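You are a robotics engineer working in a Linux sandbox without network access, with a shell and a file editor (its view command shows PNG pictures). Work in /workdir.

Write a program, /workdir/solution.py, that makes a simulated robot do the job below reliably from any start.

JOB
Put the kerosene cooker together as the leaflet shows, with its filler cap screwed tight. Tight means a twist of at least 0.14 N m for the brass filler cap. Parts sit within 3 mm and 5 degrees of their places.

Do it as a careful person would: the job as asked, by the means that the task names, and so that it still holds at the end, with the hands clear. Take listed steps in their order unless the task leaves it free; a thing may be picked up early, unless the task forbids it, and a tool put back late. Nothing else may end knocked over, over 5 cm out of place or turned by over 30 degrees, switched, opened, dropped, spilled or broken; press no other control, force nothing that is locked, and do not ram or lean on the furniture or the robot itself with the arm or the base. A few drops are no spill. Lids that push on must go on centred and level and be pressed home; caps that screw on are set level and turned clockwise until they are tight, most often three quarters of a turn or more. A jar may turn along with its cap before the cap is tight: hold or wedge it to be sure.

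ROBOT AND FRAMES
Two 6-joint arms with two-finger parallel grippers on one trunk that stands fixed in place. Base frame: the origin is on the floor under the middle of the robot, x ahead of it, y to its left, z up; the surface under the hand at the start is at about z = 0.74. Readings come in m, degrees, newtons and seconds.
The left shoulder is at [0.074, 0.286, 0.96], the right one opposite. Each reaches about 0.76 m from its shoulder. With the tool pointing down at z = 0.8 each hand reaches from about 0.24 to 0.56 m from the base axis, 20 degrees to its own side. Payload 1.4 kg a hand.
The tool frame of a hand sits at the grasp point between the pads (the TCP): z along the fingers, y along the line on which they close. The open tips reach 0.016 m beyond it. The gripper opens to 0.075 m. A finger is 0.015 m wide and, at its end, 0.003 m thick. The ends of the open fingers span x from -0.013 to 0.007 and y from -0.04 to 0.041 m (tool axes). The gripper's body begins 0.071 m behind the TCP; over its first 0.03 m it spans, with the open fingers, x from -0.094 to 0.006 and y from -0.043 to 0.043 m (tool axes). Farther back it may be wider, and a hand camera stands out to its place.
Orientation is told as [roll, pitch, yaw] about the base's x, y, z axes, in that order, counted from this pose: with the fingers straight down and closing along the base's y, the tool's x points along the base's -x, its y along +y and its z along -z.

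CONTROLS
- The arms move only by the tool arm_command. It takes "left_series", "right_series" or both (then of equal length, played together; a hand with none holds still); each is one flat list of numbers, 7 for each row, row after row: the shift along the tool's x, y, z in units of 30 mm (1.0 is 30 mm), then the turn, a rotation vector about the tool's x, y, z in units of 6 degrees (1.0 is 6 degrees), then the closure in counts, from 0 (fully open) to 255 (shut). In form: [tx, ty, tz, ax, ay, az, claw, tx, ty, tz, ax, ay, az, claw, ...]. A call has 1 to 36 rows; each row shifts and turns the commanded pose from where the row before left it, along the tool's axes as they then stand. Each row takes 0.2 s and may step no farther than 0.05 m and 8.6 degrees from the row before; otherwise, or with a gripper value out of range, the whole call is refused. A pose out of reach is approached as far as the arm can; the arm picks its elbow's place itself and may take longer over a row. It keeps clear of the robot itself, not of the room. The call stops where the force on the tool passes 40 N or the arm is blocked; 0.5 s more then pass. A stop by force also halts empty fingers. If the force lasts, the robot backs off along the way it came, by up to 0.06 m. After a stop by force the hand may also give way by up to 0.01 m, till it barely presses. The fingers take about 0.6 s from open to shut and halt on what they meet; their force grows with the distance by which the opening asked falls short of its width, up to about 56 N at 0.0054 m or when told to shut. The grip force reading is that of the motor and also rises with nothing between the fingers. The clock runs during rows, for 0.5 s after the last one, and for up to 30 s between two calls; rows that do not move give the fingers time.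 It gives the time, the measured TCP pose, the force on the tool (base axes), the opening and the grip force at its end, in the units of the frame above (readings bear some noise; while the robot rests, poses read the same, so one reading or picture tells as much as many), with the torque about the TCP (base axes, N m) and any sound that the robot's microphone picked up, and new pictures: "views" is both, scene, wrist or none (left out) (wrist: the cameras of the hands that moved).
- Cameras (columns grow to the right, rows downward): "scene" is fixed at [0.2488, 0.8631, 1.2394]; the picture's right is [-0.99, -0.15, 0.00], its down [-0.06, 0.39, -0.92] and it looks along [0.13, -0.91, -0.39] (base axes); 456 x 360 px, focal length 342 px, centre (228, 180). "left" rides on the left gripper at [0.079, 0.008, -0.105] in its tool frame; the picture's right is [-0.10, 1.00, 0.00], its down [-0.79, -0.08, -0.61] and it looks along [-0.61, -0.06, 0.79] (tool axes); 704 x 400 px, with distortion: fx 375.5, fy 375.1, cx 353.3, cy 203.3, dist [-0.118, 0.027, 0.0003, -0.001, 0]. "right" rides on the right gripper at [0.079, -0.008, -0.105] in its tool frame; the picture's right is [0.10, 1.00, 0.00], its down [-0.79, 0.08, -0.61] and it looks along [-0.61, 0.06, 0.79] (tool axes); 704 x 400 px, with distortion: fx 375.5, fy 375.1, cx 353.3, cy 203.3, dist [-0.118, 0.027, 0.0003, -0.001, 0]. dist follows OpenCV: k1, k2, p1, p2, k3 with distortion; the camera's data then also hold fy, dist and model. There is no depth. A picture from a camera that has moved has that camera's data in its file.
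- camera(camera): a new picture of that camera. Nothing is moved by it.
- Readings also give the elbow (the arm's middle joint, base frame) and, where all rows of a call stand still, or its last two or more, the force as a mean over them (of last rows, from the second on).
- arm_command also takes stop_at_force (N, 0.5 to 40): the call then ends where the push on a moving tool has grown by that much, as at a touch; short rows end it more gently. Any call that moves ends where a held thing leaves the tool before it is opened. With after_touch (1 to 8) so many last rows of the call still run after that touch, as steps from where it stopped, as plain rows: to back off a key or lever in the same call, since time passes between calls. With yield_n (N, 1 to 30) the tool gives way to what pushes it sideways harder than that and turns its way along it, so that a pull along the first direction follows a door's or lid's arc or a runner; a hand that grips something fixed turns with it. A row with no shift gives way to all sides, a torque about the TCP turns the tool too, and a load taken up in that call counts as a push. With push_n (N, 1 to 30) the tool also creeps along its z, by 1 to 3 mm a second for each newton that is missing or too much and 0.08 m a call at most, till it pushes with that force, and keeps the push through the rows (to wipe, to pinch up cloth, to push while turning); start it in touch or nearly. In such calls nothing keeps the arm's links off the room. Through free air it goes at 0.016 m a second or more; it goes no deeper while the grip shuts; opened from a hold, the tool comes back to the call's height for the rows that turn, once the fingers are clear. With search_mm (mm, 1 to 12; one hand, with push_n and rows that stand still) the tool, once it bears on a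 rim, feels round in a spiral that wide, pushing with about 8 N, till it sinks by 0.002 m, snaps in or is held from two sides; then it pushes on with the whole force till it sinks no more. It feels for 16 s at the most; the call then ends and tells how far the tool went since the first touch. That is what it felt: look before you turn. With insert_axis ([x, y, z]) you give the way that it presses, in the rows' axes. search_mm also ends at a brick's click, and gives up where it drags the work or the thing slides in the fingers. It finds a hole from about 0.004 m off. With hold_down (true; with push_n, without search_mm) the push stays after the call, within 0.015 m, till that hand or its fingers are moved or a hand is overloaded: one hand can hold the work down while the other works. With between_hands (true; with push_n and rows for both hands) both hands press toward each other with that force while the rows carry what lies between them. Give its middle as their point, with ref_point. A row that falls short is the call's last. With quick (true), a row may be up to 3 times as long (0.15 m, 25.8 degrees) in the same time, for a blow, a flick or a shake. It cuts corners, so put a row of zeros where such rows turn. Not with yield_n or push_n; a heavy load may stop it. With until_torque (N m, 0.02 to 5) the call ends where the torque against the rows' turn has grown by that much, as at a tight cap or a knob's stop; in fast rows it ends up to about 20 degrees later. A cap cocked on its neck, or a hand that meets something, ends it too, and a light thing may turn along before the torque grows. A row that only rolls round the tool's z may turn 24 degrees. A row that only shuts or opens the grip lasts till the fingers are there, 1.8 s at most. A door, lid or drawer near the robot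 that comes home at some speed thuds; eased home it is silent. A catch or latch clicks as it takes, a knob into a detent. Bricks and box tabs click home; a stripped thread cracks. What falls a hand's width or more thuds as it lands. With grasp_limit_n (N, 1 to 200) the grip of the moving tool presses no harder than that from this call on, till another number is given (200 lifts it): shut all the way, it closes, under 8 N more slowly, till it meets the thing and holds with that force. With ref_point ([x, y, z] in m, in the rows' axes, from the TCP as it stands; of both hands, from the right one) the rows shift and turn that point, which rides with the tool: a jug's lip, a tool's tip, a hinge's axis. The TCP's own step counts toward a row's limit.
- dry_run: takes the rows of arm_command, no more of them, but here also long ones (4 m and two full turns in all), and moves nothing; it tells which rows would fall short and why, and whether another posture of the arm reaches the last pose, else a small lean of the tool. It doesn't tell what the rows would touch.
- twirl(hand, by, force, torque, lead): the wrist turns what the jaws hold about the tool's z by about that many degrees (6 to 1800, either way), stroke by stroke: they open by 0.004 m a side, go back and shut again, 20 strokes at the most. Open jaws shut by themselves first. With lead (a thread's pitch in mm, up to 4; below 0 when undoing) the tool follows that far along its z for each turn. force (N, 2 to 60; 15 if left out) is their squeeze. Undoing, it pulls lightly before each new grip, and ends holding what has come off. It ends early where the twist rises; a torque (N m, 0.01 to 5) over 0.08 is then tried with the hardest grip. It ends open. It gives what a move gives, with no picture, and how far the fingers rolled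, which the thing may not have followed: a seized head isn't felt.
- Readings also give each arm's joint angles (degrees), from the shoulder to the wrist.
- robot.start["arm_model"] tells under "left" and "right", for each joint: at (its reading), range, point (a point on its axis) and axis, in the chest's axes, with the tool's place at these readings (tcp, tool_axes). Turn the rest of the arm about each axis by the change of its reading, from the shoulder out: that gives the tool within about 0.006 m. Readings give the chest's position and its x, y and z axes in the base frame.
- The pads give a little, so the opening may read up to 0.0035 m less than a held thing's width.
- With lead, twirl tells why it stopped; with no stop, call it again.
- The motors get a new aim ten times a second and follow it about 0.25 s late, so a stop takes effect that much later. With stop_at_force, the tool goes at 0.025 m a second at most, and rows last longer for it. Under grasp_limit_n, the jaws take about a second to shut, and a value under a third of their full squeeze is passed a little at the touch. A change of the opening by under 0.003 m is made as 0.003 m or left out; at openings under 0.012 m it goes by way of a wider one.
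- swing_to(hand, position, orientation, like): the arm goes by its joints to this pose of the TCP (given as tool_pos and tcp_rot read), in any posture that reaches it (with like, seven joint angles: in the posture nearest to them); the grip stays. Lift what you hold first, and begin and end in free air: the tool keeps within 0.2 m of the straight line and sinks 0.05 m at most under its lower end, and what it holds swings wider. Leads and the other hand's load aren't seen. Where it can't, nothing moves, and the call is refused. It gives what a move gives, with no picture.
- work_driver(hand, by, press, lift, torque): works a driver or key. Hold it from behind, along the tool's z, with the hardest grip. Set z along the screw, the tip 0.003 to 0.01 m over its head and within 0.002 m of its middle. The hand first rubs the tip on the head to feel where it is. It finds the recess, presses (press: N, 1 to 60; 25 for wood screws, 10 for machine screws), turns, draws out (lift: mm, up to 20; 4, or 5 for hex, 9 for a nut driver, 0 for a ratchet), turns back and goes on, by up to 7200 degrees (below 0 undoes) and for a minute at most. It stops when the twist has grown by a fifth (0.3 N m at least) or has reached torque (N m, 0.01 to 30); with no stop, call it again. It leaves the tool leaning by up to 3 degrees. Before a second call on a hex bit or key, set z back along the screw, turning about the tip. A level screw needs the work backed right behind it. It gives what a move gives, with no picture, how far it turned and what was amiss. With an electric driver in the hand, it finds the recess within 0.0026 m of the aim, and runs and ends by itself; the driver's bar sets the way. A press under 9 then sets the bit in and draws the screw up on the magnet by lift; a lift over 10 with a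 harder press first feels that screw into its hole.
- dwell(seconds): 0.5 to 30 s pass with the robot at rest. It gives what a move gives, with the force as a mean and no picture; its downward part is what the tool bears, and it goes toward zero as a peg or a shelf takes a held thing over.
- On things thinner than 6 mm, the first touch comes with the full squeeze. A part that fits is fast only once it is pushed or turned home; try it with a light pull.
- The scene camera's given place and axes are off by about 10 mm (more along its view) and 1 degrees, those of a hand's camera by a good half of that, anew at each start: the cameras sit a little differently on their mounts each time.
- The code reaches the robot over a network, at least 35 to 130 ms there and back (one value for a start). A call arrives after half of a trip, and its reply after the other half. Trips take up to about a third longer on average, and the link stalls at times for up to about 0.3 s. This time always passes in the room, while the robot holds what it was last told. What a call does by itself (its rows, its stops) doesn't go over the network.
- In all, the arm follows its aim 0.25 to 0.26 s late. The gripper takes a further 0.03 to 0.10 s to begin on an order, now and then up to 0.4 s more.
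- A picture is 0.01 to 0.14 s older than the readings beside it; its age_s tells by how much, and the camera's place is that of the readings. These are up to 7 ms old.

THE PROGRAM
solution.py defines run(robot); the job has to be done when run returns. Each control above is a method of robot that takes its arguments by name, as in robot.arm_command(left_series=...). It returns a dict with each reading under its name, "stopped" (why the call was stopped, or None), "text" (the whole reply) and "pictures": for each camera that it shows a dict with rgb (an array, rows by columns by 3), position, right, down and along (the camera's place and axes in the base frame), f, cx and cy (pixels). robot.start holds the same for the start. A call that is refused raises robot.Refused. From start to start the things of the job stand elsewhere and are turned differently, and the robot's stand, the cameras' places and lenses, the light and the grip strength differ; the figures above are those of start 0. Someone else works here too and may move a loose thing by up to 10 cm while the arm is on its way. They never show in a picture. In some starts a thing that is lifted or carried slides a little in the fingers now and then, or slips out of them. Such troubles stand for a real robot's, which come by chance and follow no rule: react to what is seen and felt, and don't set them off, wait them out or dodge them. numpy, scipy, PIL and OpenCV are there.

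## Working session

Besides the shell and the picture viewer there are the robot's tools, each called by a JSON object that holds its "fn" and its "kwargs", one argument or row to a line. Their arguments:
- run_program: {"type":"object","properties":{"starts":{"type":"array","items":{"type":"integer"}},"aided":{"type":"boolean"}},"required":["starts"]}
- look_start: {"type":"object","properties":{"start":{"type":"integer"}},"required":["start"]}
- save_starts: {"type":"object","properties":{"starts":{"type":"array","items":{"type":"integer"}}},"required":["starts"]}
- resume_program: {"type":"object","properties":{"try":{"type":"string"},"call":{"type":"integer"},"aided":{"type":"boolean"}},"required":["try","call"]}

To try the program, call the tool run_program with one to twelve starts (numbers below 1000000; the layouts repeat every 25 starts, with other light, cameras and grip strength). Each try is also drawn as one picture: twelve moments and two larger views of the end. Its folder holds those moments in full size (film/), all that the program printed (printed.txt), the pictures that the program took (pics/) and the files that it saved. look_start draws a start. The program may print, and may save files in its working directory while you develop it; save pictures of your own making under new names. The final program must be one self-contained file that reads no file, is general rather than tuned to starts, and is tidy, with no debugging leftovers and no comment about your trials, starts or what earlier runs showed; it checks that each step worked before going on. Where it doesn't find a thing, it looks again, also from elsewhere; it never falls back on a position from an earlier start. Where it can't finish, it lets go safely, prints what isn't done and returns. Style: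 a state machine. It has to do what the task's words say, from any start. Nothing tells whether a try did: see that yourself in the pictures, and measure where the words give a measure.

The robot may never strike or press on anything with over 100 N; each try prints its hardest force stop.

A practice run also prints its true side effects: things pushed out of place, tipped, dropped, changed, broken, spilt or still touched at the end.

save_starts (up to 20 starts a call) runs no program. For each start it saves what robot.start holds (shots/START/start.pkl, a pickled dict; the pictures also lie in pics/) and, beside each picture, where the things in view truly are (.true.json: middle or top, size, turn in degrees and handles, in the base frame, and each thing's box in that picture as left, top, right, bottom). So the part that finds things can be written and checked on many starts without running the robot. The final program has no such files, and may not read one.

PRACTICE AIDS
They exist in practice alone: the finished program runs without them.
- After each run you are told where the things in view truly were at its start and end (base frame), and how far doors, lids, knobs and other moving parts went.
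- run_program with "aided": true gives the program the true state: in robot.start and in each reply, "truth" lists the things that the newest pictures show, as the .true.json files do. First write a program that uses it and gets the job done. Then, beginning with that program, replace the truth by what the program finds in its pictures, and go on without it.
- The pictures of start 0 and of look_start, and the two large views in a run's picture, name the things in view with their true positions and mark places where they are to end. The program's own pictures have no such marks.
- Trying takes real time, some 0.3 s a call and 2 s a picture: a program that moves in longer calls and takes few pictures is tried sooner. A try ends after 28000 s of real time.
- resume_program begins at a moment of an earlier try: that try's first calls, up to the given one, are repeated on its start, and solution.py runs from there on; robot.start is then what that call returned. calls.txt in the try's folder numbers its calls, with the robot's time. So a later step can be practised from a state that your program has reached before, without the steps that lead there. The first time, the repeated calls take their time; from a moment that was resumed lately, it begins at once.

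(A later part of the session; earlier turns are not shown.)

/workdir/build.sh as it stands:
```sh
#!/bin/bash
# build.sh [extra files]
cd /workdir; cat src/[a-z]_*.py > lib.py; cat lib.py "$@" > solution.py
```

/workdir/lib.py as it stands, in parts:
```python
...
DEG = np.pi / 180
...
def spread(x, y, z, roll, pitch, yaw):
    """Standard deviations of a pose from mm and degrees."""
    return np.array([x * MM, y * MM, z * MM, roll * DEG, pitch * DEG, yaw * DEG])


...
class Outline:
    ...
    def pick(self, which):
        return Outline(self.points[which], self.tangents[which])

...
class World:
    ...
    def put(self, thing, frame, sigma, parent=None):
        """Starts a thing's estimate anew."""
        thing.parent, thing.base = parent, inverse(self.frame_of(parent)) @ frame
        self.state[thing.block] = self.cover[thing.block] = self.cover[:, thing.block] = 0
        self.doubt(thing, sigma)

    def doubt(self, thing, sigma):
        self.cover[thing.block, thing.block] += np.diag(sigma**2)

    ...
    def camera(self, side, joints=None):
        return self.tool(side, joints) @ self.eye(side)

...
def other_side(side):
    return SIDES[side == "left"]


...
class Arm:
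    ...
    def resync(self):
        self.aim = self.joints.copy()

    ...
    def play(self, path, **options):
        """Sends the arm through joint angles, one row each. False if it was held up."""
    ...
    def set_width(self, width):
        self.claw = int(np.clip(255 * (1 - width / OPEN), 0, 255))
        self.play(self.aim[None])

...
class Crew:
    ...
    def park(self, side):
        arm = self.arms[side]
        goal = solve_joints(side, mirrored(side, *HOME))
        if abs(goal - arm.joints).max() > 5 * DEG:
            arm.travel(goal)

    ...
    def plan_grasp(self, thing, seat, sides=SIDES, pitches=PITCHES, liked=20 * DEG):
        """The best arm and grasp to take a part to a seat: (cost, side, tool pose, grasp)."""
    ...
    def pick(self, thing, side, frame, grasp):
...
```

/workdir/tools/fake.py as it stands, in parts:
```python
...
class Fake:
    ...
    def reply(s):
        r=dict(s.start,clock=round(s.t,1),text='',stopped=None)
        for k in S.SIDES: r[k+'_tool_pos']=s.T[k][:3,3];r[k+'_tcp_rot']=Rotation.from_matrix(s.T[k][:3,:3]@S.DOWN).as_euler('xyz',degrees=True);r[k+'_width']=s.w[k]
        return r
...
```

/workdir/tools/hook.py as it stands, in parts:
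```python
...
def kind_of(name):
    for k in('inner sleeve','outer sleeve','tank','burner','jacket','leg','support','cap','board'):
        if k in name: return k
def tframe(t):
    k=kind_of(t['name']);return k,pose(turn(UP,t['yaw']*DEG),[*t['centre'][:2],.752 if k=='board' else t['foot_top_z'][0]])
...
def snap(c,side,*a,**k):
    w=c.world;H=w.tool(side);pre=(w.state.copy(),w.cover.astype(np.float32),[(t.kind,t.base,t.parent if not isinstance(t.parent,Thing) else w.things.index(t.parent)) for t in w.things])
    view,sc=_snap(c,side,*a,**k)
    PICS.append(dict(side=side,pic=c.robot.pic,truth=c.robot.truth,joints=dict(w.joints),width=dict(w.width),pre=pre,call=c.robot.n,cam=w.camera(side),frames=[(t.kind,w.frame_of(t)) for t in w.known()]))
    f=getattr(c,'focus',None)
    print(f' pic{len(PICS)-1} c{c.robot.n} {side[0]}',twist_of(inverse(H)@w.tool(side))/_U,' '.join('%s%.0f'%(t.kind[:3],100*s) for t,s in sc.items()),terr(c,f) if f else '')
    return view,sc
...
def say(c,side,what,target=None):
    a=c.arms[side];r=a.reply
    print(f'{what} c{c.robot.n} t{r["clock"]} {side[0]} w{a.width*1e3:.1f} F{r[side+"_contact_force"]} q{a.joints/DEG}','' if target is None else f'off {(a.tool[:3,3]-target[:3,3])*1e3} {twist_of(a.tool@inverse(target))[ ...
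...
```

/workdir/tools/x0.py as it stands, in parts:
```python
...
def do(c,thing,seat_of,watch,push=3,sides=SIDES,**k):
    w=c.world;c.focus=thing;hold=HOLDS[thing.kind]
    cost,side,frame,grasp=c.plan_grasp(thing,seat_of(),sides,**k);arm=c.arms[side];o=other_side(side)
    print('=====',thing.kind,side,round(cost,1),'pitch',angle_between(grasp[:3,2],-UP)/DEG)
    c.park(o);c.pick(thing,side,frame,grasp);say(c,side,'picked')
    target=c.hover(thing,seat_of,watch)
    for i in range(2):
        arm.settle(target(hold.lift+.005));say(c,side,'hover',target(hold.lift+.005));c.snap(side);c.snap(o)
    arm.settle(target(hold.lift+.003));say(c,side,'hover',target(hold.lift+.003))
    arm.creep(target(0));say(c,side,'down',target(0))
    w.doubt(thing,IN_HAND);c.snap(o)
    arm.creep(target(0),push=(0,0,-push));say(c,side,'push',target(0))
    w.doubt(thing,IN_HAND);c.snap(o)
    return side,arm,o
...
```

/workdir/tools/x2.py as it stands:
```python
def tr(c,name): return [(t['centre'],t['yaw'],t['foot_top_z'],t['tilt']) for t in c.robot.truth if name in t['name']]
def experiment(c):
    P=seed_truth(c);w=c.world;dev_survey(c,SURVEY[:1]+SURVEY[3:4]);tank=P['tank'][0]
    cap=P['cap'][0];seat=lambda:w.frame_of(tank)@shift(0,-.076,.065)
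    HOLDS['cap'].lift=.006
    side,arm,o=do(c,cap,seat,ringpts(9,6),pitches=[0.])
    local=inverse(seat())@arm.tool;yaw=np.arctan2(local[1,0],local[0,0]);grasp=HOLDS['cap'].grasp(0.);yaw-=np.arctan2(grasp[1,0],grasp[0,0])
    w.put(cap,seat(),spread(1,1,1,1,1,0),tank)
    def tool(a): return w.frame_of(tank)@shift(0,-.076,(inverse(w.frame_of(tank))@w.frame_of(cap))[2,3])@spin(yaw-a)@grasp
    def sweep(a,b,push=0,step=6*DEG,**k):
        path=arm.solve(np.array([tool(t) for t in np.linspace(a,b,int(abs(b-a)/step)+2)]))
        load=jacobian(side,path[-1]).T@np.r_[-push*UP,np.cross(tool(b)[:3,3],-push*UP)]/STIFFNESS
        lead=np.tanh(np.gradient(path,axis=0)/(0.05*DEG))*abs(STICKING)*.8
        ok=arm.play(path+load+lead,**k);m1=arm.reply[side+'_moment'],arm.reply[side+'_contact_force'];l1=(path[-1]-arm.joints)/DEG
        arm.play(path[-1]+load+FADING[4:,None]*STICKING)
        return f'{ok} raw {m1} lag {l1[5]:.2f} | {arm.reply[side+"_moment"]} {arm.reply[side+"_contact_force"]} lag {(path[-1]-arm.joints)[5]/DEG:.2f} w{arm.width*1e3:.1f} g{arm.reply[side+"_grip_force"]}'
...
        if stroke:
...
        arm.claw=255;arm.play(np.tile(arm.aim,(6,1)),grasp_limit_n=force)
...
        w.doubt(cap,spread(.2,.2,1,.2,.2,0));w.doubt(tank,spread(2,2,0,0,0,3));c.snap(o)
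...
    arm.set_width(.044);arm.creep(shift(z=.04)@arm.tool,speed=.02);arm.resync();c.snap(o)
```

{"fn": "run_program", "kwargs": {
  "starts": [0],
  "aided": true
}}

```text
start 0: the program ran to its end; ended at 381 s after 209 calls; force stops 0; side effects: none; picture: runs/010_start0/film.png
truly, at the start (base frame, m): teal kerosene tank middle [0.44, -0.08, 0.787], turned -90.0 degrees; wick burner middle [0.297, 0.127, 0.791], turned -22.0 degrees; capped inner sleeve middle [0.286, 0.32, 0.791], turned -20.0 degrees; pierced outer sleeve middle [0.515, 0.26, 0.789], turned 37.0 degrees; red heat jacket middle [0.531, 0.119, 0.797], turned -168.0 degrees; cooker leg middle [0.295, -0.425, 0.827], turned -90.0 degrees; cooker leg middle [0.365, -0.425, 0.827], turned -90.0 degrees; cooker leg middle [0.435, -0.425, 0.827], turned -90.0 degrees; cooker leg middle [0.505, -0.425, 0.827], turned -90.0 degrees; black pan support middle [0.55, -0.297, 0.765], turned -62.0 degrees; brass filler cap middle [0.356, -0.239, 0.762], turned 10.0 degrees; cream work board middle [0.4, -0.08, 0.754], turned -90.0 degrees
truly, at the end (base frame, m): teal kerosene tank middle [0.44, -0.08, 0.787], turned -90.0 degrees; wick burner middle [0.297, 0.127, 0.791], turned -22.0 degrees; capped inner sleeve middle [0.286, 0.32, 0.791], turned -21.0 degrees; pierced outer sleeve middle [0.515, 0.26, 0.789], turned 37.0 degrees; red heat jacket middle [0.531, 0.119, 0.797], turned -168.0 degrees; cooker leg middle [0.295, -0.425, 0.827], turned -90.0 degrees; cooker leg middle [0.365, -0.425, 0.827], turned -90.0 degrees; cooker leg middle [0.435, -0.425, 0.827], turned -90.0 degrees; cooker leg middle [0.505, -0.425, 0.827], turned -90.0 degrees; black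 pan support middle [0.55, -0.297, 0.765], turned -62.0 degrees; brass filler cap middle [0.364, -0.08, 0.824], turned -63.0 degrees; cream work board middle [0.4, -0.08, 0.754], turned -90.0 degrees
7], -90.0)]
 pic23 c173 l [ 0.6  0.1 -0.8 -0.1  0.   0.1] jac66 leg24 leg23 leg30 sup35 boa52 tan47 cap35 cap: true [ -0. -76.  72.] tilt 0 z [0.814, 0.834] | err [0.1 2.1 0.8] est tilt 0.7
9 15 c 180 -22 True raw ([0.1, 0.09, 0.1], [1.0, -0.4, 1.2]) lag 0.79 | [0.05, -0.06, 0.05] [-0.4, -0.9, 0.5] lag 0.55 w26.0 g15.3 [([0.286, 0.32, 0.791], -21.0, [0.752, 0.83], 0), ([0.364, -0.08, 0.824], -25.0, [0.814, 0.834], 0)] [([0.44, -0.08, 0.787], -90.0)]
9 15 c 183 -14 True raw ([0.15, 0.1, 0.06], [-2.3, -3.4, 0.5]) lag 0.79 | [0.0, -0.01, 0.02] [0.7, 0.7, 0.9] lag 0.61 w26.0 g15.9 [([0.286, 0.32, 0.791], -21.0, [0.752, 0.83], 0), ([0.364, -0.08, 0.824], -33.0, [0.814, 0.834], 0)] [([0.44, -0.08, 0.787], -90.0)]
 pic24 c184 l [ 0.6  0.1 -0.8 -0.1 -0.   0.1] jac65 leg23 leg24 leg28 leg26 sup35 boa50 tan48 cap: true [ -0. -76.  72.] tilt 0 z [0.814, 0.834] | err [0.1 2.1 0.8] est tilt 0.7
10 25 c 191 -22 True raw ([0.07, 0.01, 0.09], [-3.5, -2.7, 0.5]) lag 0.80 | [0.07, 0.06, -0.01] [-1.7, -0.8, 0.3] lag 0.61 w26.4 g21.5 [([0.286, 0.32, 0.791], -21.0, [0.752, 0.83], 0), ([0.364, -0.08, 0.824], -40.0, [0.814, 0.834], 0)] [([0.44, -0.08, 0.787], -90.0)]
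10 25 c 194 -14 True raw ([-0.01, 0.06, 0.03], [-0.8, 0.8, 1.0]) lag 0.82 | [0.06, 0.08, 0.0] [-0.8, 0.0, 0.6] lag 0.73 w26.4 g21.4 [([0.286, 0.32, 0.791], -21.0, [0.752, 0.83], 0), ([0.364, -0.08, 0.824], -48.0, [0.814, 0.834], 0)] [([0.44, -0.08, 0.787], -90.0)]
 pic25 c195 l [ 0.6  0.  -0.8 -0.  -0.   0. ] jac65 leg24 leg23 leg28 leg27 sup34 boa50 tan46 cap: true [ -0. -76.  72.] tilt 0 z [0.814, 0.834] | err [0.1 2.1 0.8] est tilt 0.7
11 50 c 202 -22 True raw ([0.14, -0.02, 0.02], [-2.8, -3.1, -0.5]) lag 0.98 | [0.04, 0.03, -0.02] [1.0, 0.5, 0.3] lag 0.72 w25.6 g48.1 [([0.286, 0.32, 0.791], -21.0, [0.752, 0.83], 0), ([0.364, -0.08, 0.824], -55.0, [0.814, 0.834], 0)] [([0.44, -0.08, 0.787], -90.0)]
11 50 c 205 -14 True raw ([0.25, 0.22, 0.06], [0.6, -1.0, 0.7]) lag 0.84 | [0.01, 0.03, 0.0] [-0.9, 0.1, 1.3] lag 0.65 w25.6 g48.2 [([0.286, 0.32, 0.791], -21.0, [0.752, 0.83], 0), ([0.364, -0.08, 0.824], -63.0, [0.814, 0.834], 0)] [([0.44, -0.08, 0.787], -90.0)]
 pic26 c206 l [ 0.6  0.1 -0.9 -0.  -0.   0. ] jac65 leg25 leg25 leg27 leg25 sup31 boa51 tan47 cap: true [ -0. -76.  72.] tilt 0 z [0.814, 0.834] | err [0.1 2.1 0.8] est tilt 0.7
 pic27 c209 l [ 0.6  0.1 -0.9 -0.  -0.   0. ] tan47 jac65 leg24 leg24 leg28 leg31 sup23 boa50 cap32 cap: true [ -0. -76.  72.] tilt 0 z [0.814, 0.834] | err [0.4 0.6 0.1] est tilt 0.8
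```

```bash
cd /workdir && tail -n +19 runs/010_start0/printed.txt | grep -v "^ pic" | cut -c1-260
```

```text
down c50 t126.5 r w25.8 F[-0.3, -0.5, -1.2] q[35.4 36.3 88.7 52.6 88.2  6.3] off [-0.   0.2  0.2] [ 0.3 -0.1 -0.3]
push c52 t130.1 r w25.8 F[0.7, -0.7, 2.7] q[35.5 36.5 88.7 52.5 88.2  6.1] off [-0.3  0.6 -0.6] [ 0.2 -0.   0. ]
0 8 c 57 30 True raw ([0.06, -0.02, 0.03], [1.7, 1.2, 1.7]) lag 0.36 | [0.08, -0.02, 0.03] [-1.7, -1.1, 1.6] lag 0.12 w26.6 g9.8 [([0.286, 0.32, 0.791], -21.0, [0.752, 0.83], 0), ([0.364, -0.08, 0.827], 0.0, [0.817, 0.837], 0)] [([0.44, -0.08, 0.787], -90.0)]
0 8 c 60 60 True raw ([0.04, 0.01, 0.09], [3.1, -0.2, 2.9]) lag 0.14 | [0.03, -0.06, -0.02] [-1.6, -0.2, -0.8] lag 0.08 w26.6 g9.4 [([0.286, 0.32, 0.791], -21.0, [0.752, 0.83], 0), ([0.364, -0.08, 0.827], -30.0, [0.817, 0.837], 0)] [([0.44, -0.08, 0.787], -90.
1 8 c 68 0 True raw ([0.06, 0.05, 0.04], [0.8, 0.0, 0.9]) lag 0.33 | [-0.02, 0.0, 0.01] [-0.5, -1.3, -0.3] lag 0.22 w26.8 g6.9 [([0.286, 0.32, 0.791], -21.0, [0.752, 0.83], 0), ([0.364, -0.08, 0.827], -58.0, [0.817, 0.837], 0)] [([0.44, -0.08, 0.787], -90.0)]
1 8 c 71 30 True raw ([-0.04, 0.03, 0.07], [3.6, 2.6, 1.2]) lag 0.32 | [0.11, -0.02, 0.03] [-2.4, -0.8, 0.2] lag 0.09 w26.8 g7.3 [([0.286, 0.32, 0.791], -21.0, [0.752, 0.83], 0), ([0.364, -0.08, 0.826], -88.0, [0.816, 0.837], 0)] [([0.44, -0.08, 0.787], -90.0)
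1 8 c 74 60 True raw ([-0.02, -0.02, 0.04], [0.4, 1.0, 2.0]) lag 0.37 | [0.07, -0.06, -0.01] [-2.0, -0.3, -0.4] lag 0.07 w26.8 g6.7 [([0.286, 0.32, 0.791], -21.0, [0.752, 0.83], 0), ([0.364, -0.08, 0.826], -118.0, [0.816, 0.836], 0)] [([0.44, -0.08, 0.787], -9
2 8 c 82 0 True raw ([0.07, 0.05, 0.06], [1.3, 1.0, 0.3]) lag 0.29 | [-0.01, -0.04, 0.02] [-1.1, -0.4, -0.1] lag 0.31 w26.8 g6.8 [([0.286, 0.32, 0.791], -21.0, [0.752, 0.83], 0), ([0.364, -0.08, 0.826], -148.0, [0.816, 0.836], 0)] [([0.44, -0.08, 0.787], -90.0
2 8 c 85 30 True raw ([0.01, -0.03, 0.05], [1.1, 1.0, -0.5]) lag 0.27 | [0.0, -0.01, 0.03] [-0.5, 0.2, 0.1] lag 0.22 w26.8 g7.4 [([0.286, 0.32, 0.791], -21.0, [0.752, 0.83], 0), ([0.364, -0.08, 0.826], -178.0, [0.816, 0.836], 0)] [([0.44, -0.08, 0.787], -90.0)
2 8 c 88 60 True raw ([0.1, -0.04, 0.04], [1.6, 1.5, 1.0]) lag 0.49 | [0.09, -0.05, 0.05] [-1.5, 0.1, -0.3] lag -0.00 w26.8 g6.4 [([0.286, 0.32, 0.791], -21.0, [0.752, 0.83], 0), ([0.364, -0.08, 0.826], 152.0, [0.816, 0.836], 0)] [([0.44, -0.08, 0.787], -90.0)
3 8 c 96 0 True raw ([0.01, 0.01, 0.05], [-0.8, -0.2, 2.2]) lag 0.31 | [0.04, 0.01, 0.02] [-1.6, -0.9, 0.3] lag 0.17 w26.8 g7.2 [([0.286, 0.32, 0.791], -21.0, [0.752, 0.83], 0), ([0.364, -0.08, 0.826], 122.0, [0.816, 0.836], 0)] [([0.44, -0.08, 0.787], -90.0)]
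3 8 c 99 30 True raw ([-0.01, 0.0, 0.0], [2.1, 2.5, 3.6]) lag 0.44 | [-0.01, -0.02, 0.03] [-0.5, -0.2, 1.2] lag 0.34 w26.8 g7.3 [([0.286, 0.32, 0.791], -21.0, [0.752, 0.83], 0), ([0.364, -0.08, 0.826], 92.0, [0.816, 0.836], 0)] [([0.44, -0.08, 0.787], -90.0)]
3 8 c 102 60 True raw ([-0.02, 0.07, 0.08], [3.6, 2.5, 3.2]) lag 0.18 | [0.02, -0.01, -0.02] [-0.4, 0.3, 0.5] lag 0.05 w26.8 g7.1 [([0.286, 0.32, 0.791], -21.0, [0.752, 0.83], 0), ([0.364, -0.08, 0.826], 62.0, [0.816, 0.836], 0)] [([0.44, -0.08, 0.787], -90.0)
4 8 c 110 0 True raw ([0.07, 0.1, 0.1], [2.1, 1.6, -0.1]) lag 0.63 | [-0.05, -0.02, -0.01] [-0.3, -0.9, 1.0] lag 0.31 w26.8 g7.9 [([0.286, 0.32, 0.791], -21.0, [0.752, 0.83], 0), ([0.364, -0.08, 0.826], 33.0, [0.815, 0.836], 0)] [([0.44, -0.08, 0.787], -90.0)]
4 8 c 113 30 True raw ([-0.05, 0.03, 0.04], [2.9, 2.7, 1.7]) lag 0.35 | [-0.02, 0.0, 0.04] [0.5, 1.0, 0.9] lag 0.14 w26.8 g7.6 [([0.286, 0.32, 0.791], -21.0, [0.752, 0.83], 0), ([0.364, -0.08, 0.825], 3.0, [0.815, 0.835], 0)] [([0.44, -0.08, 0.787], -90.0)]
4 8 c 116 60 True raw ([-0.01, 0.02, 0.05], [1.9, 1.9, 1.8]) lag 0.32 | [0.1, -0.07, 0.0] [-0.7, -0.3, -0.5] lag 0.31 w26.8 g7.6 [([0.286, 0.32, 0.791], -21.0, [0.752, 0.83], 0), ([0.364, -0.08, 0.825], -26.0, [0.815, 0.835], 0)] [([0.44, -0.08, 0.787], -90.0)
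5 8 c 124 0 True raw ([0.0, 0.02, 0.05], [-1.6, -0.3, 0.7]) lag 0.44 | [-0.05, -0.01, 0.02] [0.5, 0.1, 2.2] lag 0.33 w26.4 g9.2 [([0.286, 0.32, 0.791], -21.0, [0.752, 0.83], 0), ([0.364, -0.08, 0.825], -55.0, [0.815, 0.835], 0)] [([0.44, -0.08, 0.787], -90.0)]
5 8 c 127 30 True raw ([-0.03, 0.06, 0.04], [2.9, 1.6, 3.0]) lag 0.61 | [-0.06, -0.01, 0.0] [-1.2, 0.4, 1.7] lag 0.60 w26.4 g10.1 [([0.286, 0.32, 0.791], -21.0, [0.752, 0.83], 0), ([0.364, -0.08, 0.825], -85.0, [0.815, 0.835], 0)] [([0.44, -0.08, 0.787], -90.0
5 8 c 130 60 True raw ([-0.07, -0.03, 0.04], [1.7, 2.5, 2.5]) lag 0.45 | [0.04, -0.01, -0.01] [-0.2, 0.6, 1.3] lag 0.35 w26.4 g9.5 [([0.286, 0.32, 0.791], -21.0, [0.752, 0.83], 0), ([0.364, -0.08, 0.825], -114.0, [0.815, 0.835], 0)] [([0.44, -0.08, 0.787], -90
6 8 c 138 0 True raw ([0.08, 0.02, 0.05], [1.9, 0.9, 1.4]) lag 0.64 | [-0.05, 0.0, 0.0] [-1.2, 0.4, 1.6] lag 0.41 w26.6 g10.6 [([0.286, 0.32, 0.791], -21.0, [0.752, 0.83], 0), ([0.364, -0.08, 0.825], -143.0, [0.815, 0.835], 0)] [([0.44, -0.08, 0.787], -90.0)]
6 8 c 141 30 True raw ([0.06, -0.03, 0.06], [0.2, 1.5, 1.2]) lag 0.54 | [0.04, -0.03, -0.05] [-3.9, -1.1, 0.2] lag 0.24 w26.4 g10.5 [([0.286, 0.32, 0.791], -21.0, [0.752, 0.83], 0), ([0.364, -0.08, 0.825], -173.0, [0.815, 0.835], 0)] [([0.44, -0.08, 0.787], -9
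6 8 c 144 60 True raw ([0.07, -0.03, 0.07], [2.1, 1.9, 2.2]) lag 0.57 | [-0.02, 0.02, 0.0] [0.5, 0.7, 2.3] lag 0.39 w26.4 g9.9 [([0.286, 0.32, 0.791], -21.0, [0.752, 0.83], 0), ([0.364, -0.08, 0.825], 158.0, [0.815, 0.835], 0)] [([0.44, -0.08, 0.787], -90.0)]
7 8 c 152 0 True raw ([0.04, 0.03, 0.04], [1.0, 0.8, 2.1]) lag 0.54 | [0.0, -0.01, 0.03] [0.2, 0.0, 0.7] lag 0.35 w26.4 g6.3 [([0.286, 0.32, 0.791], -21.0, [0.752, 0.83], 0), ([0.364, -0.08, 0.824], 130.0, [0.814, 0.834], 0)] [([0.44, -0.08, 0.787], -90.0)]
7 8 c 155 30 True raw ([-0.04, -0.04, 0.04], [0.4, 1.5, 3.0]) lag 0.51 | [0.05, 0.01, 0.03] [-0.4, 1.0, 1.1] lag 0.35 w26.4 g5.5 [([0.286, 0.32, 0.791], -21.0, [0.752, 0.83], 0), ([0.364, -0.08, 0.824], 101.0, [0.814, 0.834], 0)] [([0.44, -0.08, 0.787], -90.0)
7 8 c 158 60 True raw ([-0.07, 0.04, 0.06], [1.8, 2.7, 0.6]) lag 0.39 | [0.04, 0.0, 0.03] [-0.2, 0.9, 0.0] lag 0.24 w26.4 g5.6 [([0.286, 0.32, 0.791], -21.0, [0.752, 0.83], 0), ([0.364, -0.08, 0.824], 72.0, [0.814, 0.834], 0)] [([0.44, -0.08, 0.787], -90.0)]
8 8 c 166 0 True raw ([0.1, 0.08, 0.03], [0.6, 0.4, 0.8]) lag 0.59 | [-0.04, -0.05, 0.03] [-1.1, 0.5, 0.2] lag 0.52 w26.2 g10.5 [([0.286, 0.32, 0.791], -21.0, [0.752, 0.83], 0), ([0.364, -0.08, 0.824], 42.0, [0.814, 0.834], 0)] [([0.44, -0.08, 0.787], -90.0)]
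8 8 c 169 30 True raw ([-0.02, 0.05, 0.09], [2.9, 2.4, 0.9]) lag 0.48 | [0.01, 0.0, -0.02] [-1.7, -0.2, 0.0] lag 0.45 w26.2 g10.3 [([0.286, 0.32, 0.791], -21.0, [0.752, 0.83], 0), ([0.364, -0.08, 0.824], 12.0, [0.814, 0.834], 0)] [([0.44, -0.08, 0.787], -90.0)
8 8 c 172 60 True raw ([0.05, 0.07, 0.1], [2.8, 1.8, 1.3]) lag 0.56 | [-0.01, -0.07, -0.01] [-2.1, 0.6, 0.1] lag 0.41 w26.2 g10.4 [([0.286, 0.32, 0.791], -21.0, [0.752, 0.83], 0), ([0.364, -0.08, 0.824], -17.0, [0.814, 0.834], 0)] [([0.44, -0.08, 0.787], -90.0
9 15 c 180 -22 True raw ([0.1, 0.09, 0.1], [1.0, -0.4, 1.2]) lag 0.79 | [0.05, -0.06, 0.05] [-0.4, -0.9, 0.5] lag 0.55 w26.0 g15.3 [([0.286, 0.32, 0.791], -21.0, [0.752, 0.83], 0), ([0.364, -0.08, 0.824], -25.0, [0.814, 0.834], 0)] [([0.44, -0.08, 0.787], -90.
9 15 c 183 -14 True raw ([0.15, 0.1, 0.06], [-2.3, -3.4, 0.5]) lag 0.79 | [0.0, -0.01, 0.02] [0.7, 0.7, 0.9] lag 0.61 w26.0 g15.9 [([0.286, 0.32, 0.791], -21.0, [0.752, 0.83], 0), ([0.364, -0.08, 0.824], -33.0, [0.814, 0.834], 0)] [([0.44, -0.08, 0.787], -90.0
10 25 c 191 -22 True raw ([0.07, 0.01, 0.09], [-3.5, -2.7, 0.5]) lag 0.80 | [0.07, 0.06, -0.01] [-1.7, -0.8, 0.3] lag 0.61 w26.4 g21.5 [([0.286, 0.32, 0.791], -21.0, [0.752, 0.83], 0), ([0.364, -0.08, 0.824], -40.0, [0.814, 0.834], 0)] [([0.44, -0.08, 0.787], 
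10 25 c 194 -14 True raw ([-0.01, 0.06, 0.03], [-0.8, 0.8, 1.0]) lag 0.82 | [0.06, 0.08, 0.0] [-0.8, 0.0, 0.6] lag 0.73 w26.4 g21.4 [([0.286, 0.32, 0.791], -21.0, [0.752, 0.83], 0), ([0.364, -0.08, 0.824], -48.0, [0.814, 0.834], 0)] [([0.44, -0.08, 0.787], -90
11 50 c 202 -22 True raw ([0.14, -0.02, 0.02], [-2.8, -3.1, -0.5]) lag 0.98 | [0.04, 0.03, -0.02] [1.0, 0.5, 0.3] lag 0.72 w25.6 g48.1 [([0.286, 0.32, 0.791], -21.0, [0.752, 0.83], 0), ([0.364, -0.08, 0.824], -55.0, [0.814, 0.834], 0)] [([0.44, -0.08, 0.787], 
11 50 c 205 -14 True raw ([0.25, 0.22, 0.06], [0.6, -1.0, 0.7]) lag 0.84 | [0.01, 0.03, 0.0] [-0.9, 0.1, 1.3] lag 0.65 w25.6 g48.2 [([0.286, 0.32, 0.791], -21.0, [0.752, 0.83], 0), ([0.364, -0.08, 0.824], -63.0, [0.814, 0.834], 0)] [([0.44, -0.08, 0.787], -90.
```

```bash
cd /workdir && python3 - <<'EOF'
s=open('tools/x2.py').read()
a=s.index("    a=0\n");b=s.index("    arm.set_width(.044)")
s=s[:a]+'''    a=0;tight=0;total=0
    for stroke in range(24):
        force=[10,10,20,50,50][tight]
        if stroke:
            arm.set_width(.040);sweep(a,-40*DEG,step=8*DEG);a=-40*DEG;arm.resync()
        arm.claw=255;arm.play(np.tile(arm.aim,(6,1)),grasp_limit_n=force)
        for b in np.array([60] if stroke<8 else [-7,26,60] if not tight else [-38,-36,-34,-32])*DEG:
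            t=sweep(a,b,2);total+=b-a;a=b;arm.robot.camera(camera=o);print(stroke,force,'c',c.robot.n,round(total/DEG),t,tr(c,'filler')[0][1:3],tr(c,'tank')[0][:2])
            if not tight and arm.reply[side+'_moment'][2]>.09: break
        if tight or arm.reply[side+'_moment'][2]>.09: tight+=1
        w.doubt(cap,spread(.2,.2,1,.2,.2,0));w.doubt(tank,spread(2,2,0,0,0,3));c.snap(o)
        if abs(tr(c,'tank')[0][1]+90)>15 or tight>4: break
'''+s[b:]
open('tools/x2.py','w').write(s)
EOF
./build.sh tools/hook.py tools/x0.py tools/x2.py && echo ok; ls runs
```

```text
ok
002_start1
003_start0
004_start0
005_start0
005_start5
005_start7
006_start0
007_start0
008_start0
009_start0
010_start0
```

{"fn": "run_program", "kwargs": {
  "starts": [0],
  "aided": true
}}

```text
start 0: the program ran to its end; ended at 230 s after 100 calls; force stops 0; side effects: none; picture: runs/011_start0/film.png
truly, at the start (base frame, m): teal kerosene tank middle [0.44, -0.08, 0.787], turned -90.0 degrees; wick burner middle [0.297, 0.127, 0.791], turned -22.0 degrees; capped inner sleeve middle [0.286, 0.32, 0.791], turned -20.0 degrees; pierced outer sleeve middle [0.515, 0.26, 0.789], turned 37.0 degrees; red heat jacket middle [0.531, 0.119, 0.797], turned -168.0 degrees; cooker leg middle [0.295, -0.425, 0.827], turned -90.0 degrees; cooker leg middle [0.365, -0.425, 0.827], turned -90.0 degrees; cooker leg middle [0.435, -0.425, 0.827], turned -90.0 degrees; cooker leg middle [0.505, -0.425, 0.827], turned -90.0 degrees; black pan support middle [0.55, -0.297, 0.765], turned -62.0 degrees; brass filler cap middle [0.356, -0.239, 0.762], turned 10.0 degrees; cream work board middle [0.4, -0.08, 0.754], turned -90.0 degrees
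truly, at the end (base frame, m): teal kerosene tank middle [0.44, -0.08, 0.787], turned -90.0 degrees; wick burner middle [0.297, 0.127, 0.791], turned -22.0 degrees; capped inner sleeve middle [0.286, 0.32, 0.791], turned -21.0 degrees; pierced outer sleeve middle [0.515, 0.26, 0.789], turned 37.0 degrees; red heat jacket middle [0.531, 0.119, 0.797], turned -168.0 degrees; cooker leg middle [0.295, -0.425, 0.827], turned -90.0 degrees; cooker leg middle [0.365, -0.425, 0.827], turned -90.0 degrees; cooker leg middle [0.435, -0.425, 0.827], turned -90.0 degrees; cooker leg middle [0.505, -0.425, 0.827], turned -90.0 degrees; black pan support middle [0.55, -0.297, 0.765], turned -62.0 degrees; brass filler cap middle [0.405, -0.326, 0.762], turned 8.0 degrees; cream work board middle [0.4, -0.08, 0.754], turned -90.0 degrees
6 60 True raw ([0.01, 0.0, 0.1], [1.6, 0.1, 2.0]) lag 0.87 | [0.09, 0.05, 0.05] [0.0, 0.1, 3.1] lag 0.60 w0.0 g43.0 (8.0, [0.752, 0.772]) ([0.44, -0.08, 0.787], -90.0)
 pic15 c57 l [ 0.3 -0.2 -0.8 -0.1  0.1  0.1] leg30 leg48 leg47 leg32 sup33 boa50 tan44 cap12 cap: true [246. -35.  10.] tilt 0 z [0.752, 0.772] | err [-246.   -41.    64.5] est tilt 0.0
1 10 c 64 160 True raw ([0.28, 0.03, 0.25], [1.5, 1.0, -0.3]) lag 1.52 | [0.22, -0.01, 0.22] [-1.4, -0.5, -0.4] lag 1.63 w18.8 g11.3 (8.0, [0.752, 0.772]) ([0.44, -0.08, 0.787], -90.0)
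 pic16 c65 l [ 0.8 -0.3 -1.  -0.2  0.1  0.1] leg30 leg44 leg47 leg59 sup38 boa49 tan45 cap-2 cap: true [246. -35.  10.] tilt 0 z [0.752, 0.772] | err [-246.   -41.    64.5] est tilt 0.0
2 10 c 72 260 True raw ([0.38, -0.12, 0.37], [-0.2, -1.9, 1.9]) lag 2.08 | [0.29, -0.05, 0.23] [0.1, -1.3, 1.3] lag 1.89 w0.0 g0.1 (8.0, [0.752, 0.772]) ([0.44, -0.08, 0.787], -90.0)
 pic17 c73 l [ 0.7 -0.1 -0.9 -0.2  0.   0.1] leg27 leg45 leg52 leg31 sup35 boa52 tan44 cap18 cap: true [246. -35.  10.] tilt 0 z [0.752, 0.772] | err [-246.   -41.    64.5] est tilt 0.0
3 20 c 80 360 True raw ([0.2, -0.04, 0.28], [2.0, 0.5, 0.1]) lag 1.84 | [0.19, -0.06, 0.18] [0.1, -0.1, 0.4] lag 1.57 w18.6 g16.4 (8.0, [0.752, 0.772]) ([0.44, -0.08, 0.787], -90.0)
 pic18 c81 l [ 0.8 -0.1 -1.1 -0.1  0.   0. ] leg29 leg42 leg59 leg58 sup42 boa52 tan47 cap21 cap: true [246. -35.  10.] tilt 0 z [0.752, 0.772] | err [-246.   -41.    64.5] est tilt 0.0
4 50 c 88 460 True raw ([0.09, -0.03, 0.34], [2.0, 2.0, 1.2]) lag 1.97 | [0.25, -0.15, 0.2] [-2.4, -0.5, 0.5] lag 1.91 w18.4 g44.2 (8.0, [0.752, 0.772]) ([0.44, -0.08, 0.787], -90.0)
 pic19 c89 l [ 0.7 -0.3 -0.9 -0.1  0.1  0.1] leg31 leg44 leg58 leg59 sup40 boa52 tan44 cap27 cap: true [246. -35.  10.] tilt 0 z [0.752, 0.772] | err [-246.   -41.    64.5] est tilt 0.0
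  STOP 94 stopped in row 12 (right hand): the held thing left the tool; the commanded pose is now the measured one
5 50 c 96 560 False raw ([-0.01, 0.02, 0.04], [-0.5, 0.4, -0.6]) lag 37.80 | [0.24, -0.06, 0.22] [-1.6, -0.4, 1.5] lag 2.38 w0.0 g43.3 (8.0, [0.752, 0.772]) ([0.44, -0.08, 0.787], -90.0)
 pic20 c97 l [ 0.5 -0.8 -0.8 -0.1 -0.   0.1] leg30 leg43 leg61 sup32 boa51 tan45 cap34 cap: true [246. -35.  10.] tilt 0 z [0.752, 0.772] | err [-243.9  -44.6   51.7] est tilt 1.0
 pic21 c100 l [ 0.6 -0.5 -1.  -0.1 -0.   0. ] tan43 leg32 leg39 leg59 leg30 sup36 cap22 boa50 cap: true [246. -35.  10.] tilt 0 z [0.752, 0.772] | err [-243.9  -44.6   51.7] est tilt 1.0
```

```bash
cd /workdir && d=$(ls -d runs/*_start0 | tail -1); tail -n +19 $d/printed.txt | grep -v "^ pic" | cut -c1-260
```

```text
down c49 t122.5 r w0.0 F[0.9, 1.1, 0.2] q[35.5 36.2 88.6 52.7 88.5  6.2] off [1.2 0.6 2.4] [ 0.1 -0.4 -0. ]
push c51 t126.4 r w0.0 F[-0.1, -0.3, 2.8] q[35.5 36.3 88.7 52.6 88.5  6.2] off [1.1 0.6 1.9] [ 0.1 -0.4 -0. ]
0 10 c 56 60 True raw ([0.01, 0.0, 0.1], [1.6, 0.1, 2.0]) lag 0.87 | [0.09, 0.05, 0.05] [0.0, 0.1, 3.1] lag 0.60 w0.0 g43.0 (8.0, [0.752, 0.772]) ([0.44, -0.08, 0.787], -90.0)
1 10 c 64 160 True raw ([0.28, 0.03, 0.25], [1.5, 1.0, -0.3]) lag 1.52 | [0.22, -0.01, 0.22] [-1.4, -0.5, -0.4] lag 1.63 w18.8 g11.3 (8.0, [0.752, 0.772]) ([0.44, -0.08, 0.787], -90.0)
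2 10 c 72 260 True raw ([0.38, -0.12, 0.37], [-0.2, -1.9, 1.9]) lag 2.08 | [0.29, -0.05, 0.23] [0.1, -1.3, 1.3] lag 1.89 w0.0 g0.1 (8.0, [0.752, 0.772]) ([0.44, -0.08, 0.787], -90.0)
3 20 c 80 360 True raw ([0.2, -0.04, 0.28], [2.0, 0.5, 0.1]) lag 1.84 | [0.19, -0.06, 0.18] [0.1, -0.1, 0.4] lag 1.57 w18.6 g16.4 (8.0, [0.752, 0.772]) ([0.44, -0.08, 0.787], -90.0)
4 50 c 88 460 True raw ([0.09, -0.03, 0.34], [2.0, 2.0, 1.2]) lag 1.97 | [0.25, -0.15, 0.2] [-2.4, -0.5, 0.5] lag 1.91 w18.4 g44.2 (8.0, [0.752, 0.772]) ([0.44, -0.08, 0.787], -90.0)
  STOP 94 stopped in row 12 (right hand): the held thing left the tool; the commanded pose is now the measured one
5 50 c 96 560 False raw ([-0.01, 0.02, 0.04], [-0.5, 0.4, -0.6]) lag 37.80 | [0.24, -0.06, 0.22] [-1.6, -0.4, 1.5] lag 2.38 w0.0 g43.3 (8.0, [0.752, 0.772]) ([0.44, -0.08, 0.787], -90.0)
```

```bash
cd /workdir && python3 - <<'EOF'
s=open('tools/x0.py').read()
s=s.replace("""    cost,side,frame,grasp=c.plan_grasp(thing,seat_of(),sides,**k);arm=c.arms[side];o=other_side(side)
""","""    for attempt in range(3):
      cost,side,frame,grasp=c.plan_grasp(thing,seat_of(),sides,**k);arm=c.arms[side];o=other_side(side)
""").replace("""    print('=====',thing.kind""","""      print('=====',thing.kind""").replace("""    c.park(o);c.pick(thing,side,frame,grasp);say(c,side,'picked')
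""","""      c.park(o);c.pick(thing,side,frame,grasp);say(c,side,'picked')
      if arm.width>hold.thick/2: break
      T=[tframe(t)[1] for t in c.robot.truth if kind_of(t['name'])==thing.kind];print('MOVED',T)
      w.put(thing,T[0],spread(2,2,.2,.1,.1,2))
""")
open('tools/x0.py','w').write(s)
EOF
./build.sh tools/hook.py tools/x0.py tools/x2.py && echo ok
```

```text
ok
```

{"fn": "run_program", "kwargs": {
  "starts": [0],
  "aided": true
}}

```text
start 0: the program ran to its end; ended at 500 s after 274 calls; force stops 0; side effects: none; picture: runs/012_start0/film.png
truly, at the start (base frame, m): teal kerosene tank middle [0.44, -0.08, 0.787], turned -90.0 degrees; wick burner middle [0.297, 0.127, 0.791], turned -22.0 degrees; capped inner sleeve middle [0.286, 0.32, 0.791], turned -20.0 degrees; pierced outer sleeve middle [0.515, 0.26, 0.789], turned 37.0 degrees; red heat jacket middle [0.531, 0.119, 0.797], turned -168.0 degrees; cooker leg middle [0.295, -0.425, 0.827], turned -90.0 degrees; cooker leg middle [0.365, -0.425, 0.827], turned -90.0 degrees; cooker leg middle [0.435, -0.425, 0.827], turned -90.0 degrees; cooker leg middle [0.505, -0.425, 0.827], turned -90.0 degrees; black pan support middle [0.55, -0.297, 0.765], turned -62.0 degrees; brass filler cap middle [0.356, -0.239, 0.762], turned 10.0 degrees; cream work board middle [0.4, -0.08, 0.754], turned -90.0 degrees
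truly, at the end (base frame, m): teal kerosene tank middle [0.44, -0.08, 0.787], turned -90.0 degrees; wick burner middle [0.297, 0.127, 0.791], turned -22.0 degrees; capped inner sleeve middle [0.286, 0.32, 0.791], turned -21.0 degrees; pierced outer sleeve middle [0.515, 0.26, 0.789], turned 37.0 degrees; red heat jacket middle [0.531, 0.119, 0.797], turned -168.0 degrees; cooker leg middle [0.295, -0.425, 0.827], turned -90.0 degrees; cooker leg middle [0.365, -0.425, 0.827], turned -90.0 degrees; cooker leg middle [0.435, -0.425, 0.827], turned -90.0 degrees; cooker leg middle [0.505, -0.425, 0.827], turned -90.0 degrees; black pan support middle [0.55, -0.297, 0.765], turned -62.0 degrees; brass filler cap middle [0.364, -0.079, 0.822], turned 29.0 degrees; cream work board middle [0.4, -0.08, 0.754], turned -90.0 degrees; kerosene cooker leaflet middle [0.749, 0.174, 0.873], turned -101.0 degrees
 lag 1.19 | [-0.05, -0.01, 0.12] [1.0, 1.5, 0.5] lag 1.02 w26.2 g16.5 (39.0, [0.813, 0.833]) ([0.44, -0.08, 0.787], -90.0)
16 20 c 236 1409 True raw ([-0.04, 0.02, 0.19], [-1.9, -1.2, 0.4]) lag 0.87 | [-0.01, 0.01, 0.14] [-0.6, -0.5, 0.5] lag 0.76 w26.2 g16.2 (39.0, [0.813, 0.833]) ([0.44, -0.08, 0.787], -90.0)
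 pic31 c237 l [ 0.7  0.3 -0.9 -0.1  0.   0.1] jac58 leg24 leg45 sup27 boa57 tan49 cap: true [ -1. -76.  71.] tilt 0 z [0.813, 0.833] | err [ 0.4 -0.6 -0.4] est tilt 1.3
17 50 c 244 1411 True raw ([0.12, -0.04, 0.24], [-1.6, -2.4, 2.8]) lag 1.36 | [0.02, 0.04, 0.12] [0.2, -0.8, 1.7] lag 1.19 w25.8 g48.1 (38.0, [0.813, 0.833]) ([0.44, -0.08, 0.787], -90.0)
17 50 c 247 1413 True raw ([0.09, -0.06, 0.26], [-1.6, -1.3, 2.0]) lag 1.87 | [-0.02, 0.11, 0.1] [0.7, 0.0, 2.7] lag 1.66 w25.8 g48.1 (37.0, [0.812, 0.833]) ([0.44, -0.08, 0.787], -90.0)
17 50 c 250 1415 True raw ([0.17, 0.31, 0.31], [0.4, -2.2, 1.9]) lag 1.72 | [0.07, 0.11, 0.15] [0.6, -1.0, 3.0] lag 1.54 w25.8 g48.4 (35.0, [0.812, 0.833]) ([0.44, -0.08, 0.787], -90.0)
17 50 c 253 1417 True raw ([0.03, 0.14, 0.28], [-0.9, -1.0, 2.1]) lag 1.95 | [0.06, 0.23, 0.15] [1.2, -0.3, 2.3] lag 1.74 w25.8 g47.9 (34.0, [0.812, 0.833]) ([0.44, -0.08, 0.787], -90.0)
 pic32 c254 l [ 0.8  0.3 -0.7 -0.   0.   0.1] jac58 leg22 leg31 sup27 boa56 tan49 cap52 cap: true [ -1. -76.  70.] tilt 0 z [0.812, 0.833] | err [ 0.5 -0.4  0.6] est tilt 1.4
18 50 c 261 1419 True raw ([0.07, -0.21, 0.18], [-2.1, -3.5, -0.1]) lag 1.27 | [-0.04, 0.07, 0.11] [0.1, -0.4, 0.7] lag 1.22 w25.8 g47.3 (34.0, [0.812, 0.833]) ([0.44, -0.08, 0.787], -90.0)
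18 50 c 264 1421 True raw ([0.06, 0.16, 0.25], [-0.4, 0.2, 1.1]) lag 1.72 | [-0.01, 0.12, 0.13] [0.1, -0.2, 0.1] lag 1.58 w25.8 g47.7 (32.0, [0.812, 0.833]) ([0.44, -0.08, 0.787], -90.0)
18 50 c 267 1423 True raw ([0.0, 0.09, 0.26], [-2.1, -1.7, 1.7]) lag 1.85 | [0.0, 0.03, 0.22] [-0.2, -1.0, -0.6] lag 1.70 w25.8 g47.6 (30.0, [0.812, 0.832]) ([0.44, -0.08, 0.787], -90.0)
18 50 c 270 1425 True raw ([-0.04, -0.06, 0.35], [0.4, 0.2, 0.1]) lag 2.23 | [0.08, 0.16, 0.16] [0.6, -0.6, 0.5] lag 2.16 w25.8 g47.6 (29.0, [0.812, 0.833]) ([0.44, -0.08, 0.787], -90.0)
 pic33 c271 l [ 0.8  0.3 -0.7 -0.1  0.   0. ] jac58 leg21 leg47 sup26 boa56 tan49 cap: true [ -1. -76.  70.] tilt 0 z [0.812, 0.832] | err [ 0.5 -0.4  0.6] est tilt 1.4
 pic34 c274 l [ 0.9  0.3 -0.7 -0.1 -0.   0.1] tan49 jac58 leg23 leg27 sup32 cap32 boa50 cap: true [ -1. -76.  70.] tilt 0 z [0.812, 0.832] | err [-0.5 -0.7  1.1] est tilt 2.3
```

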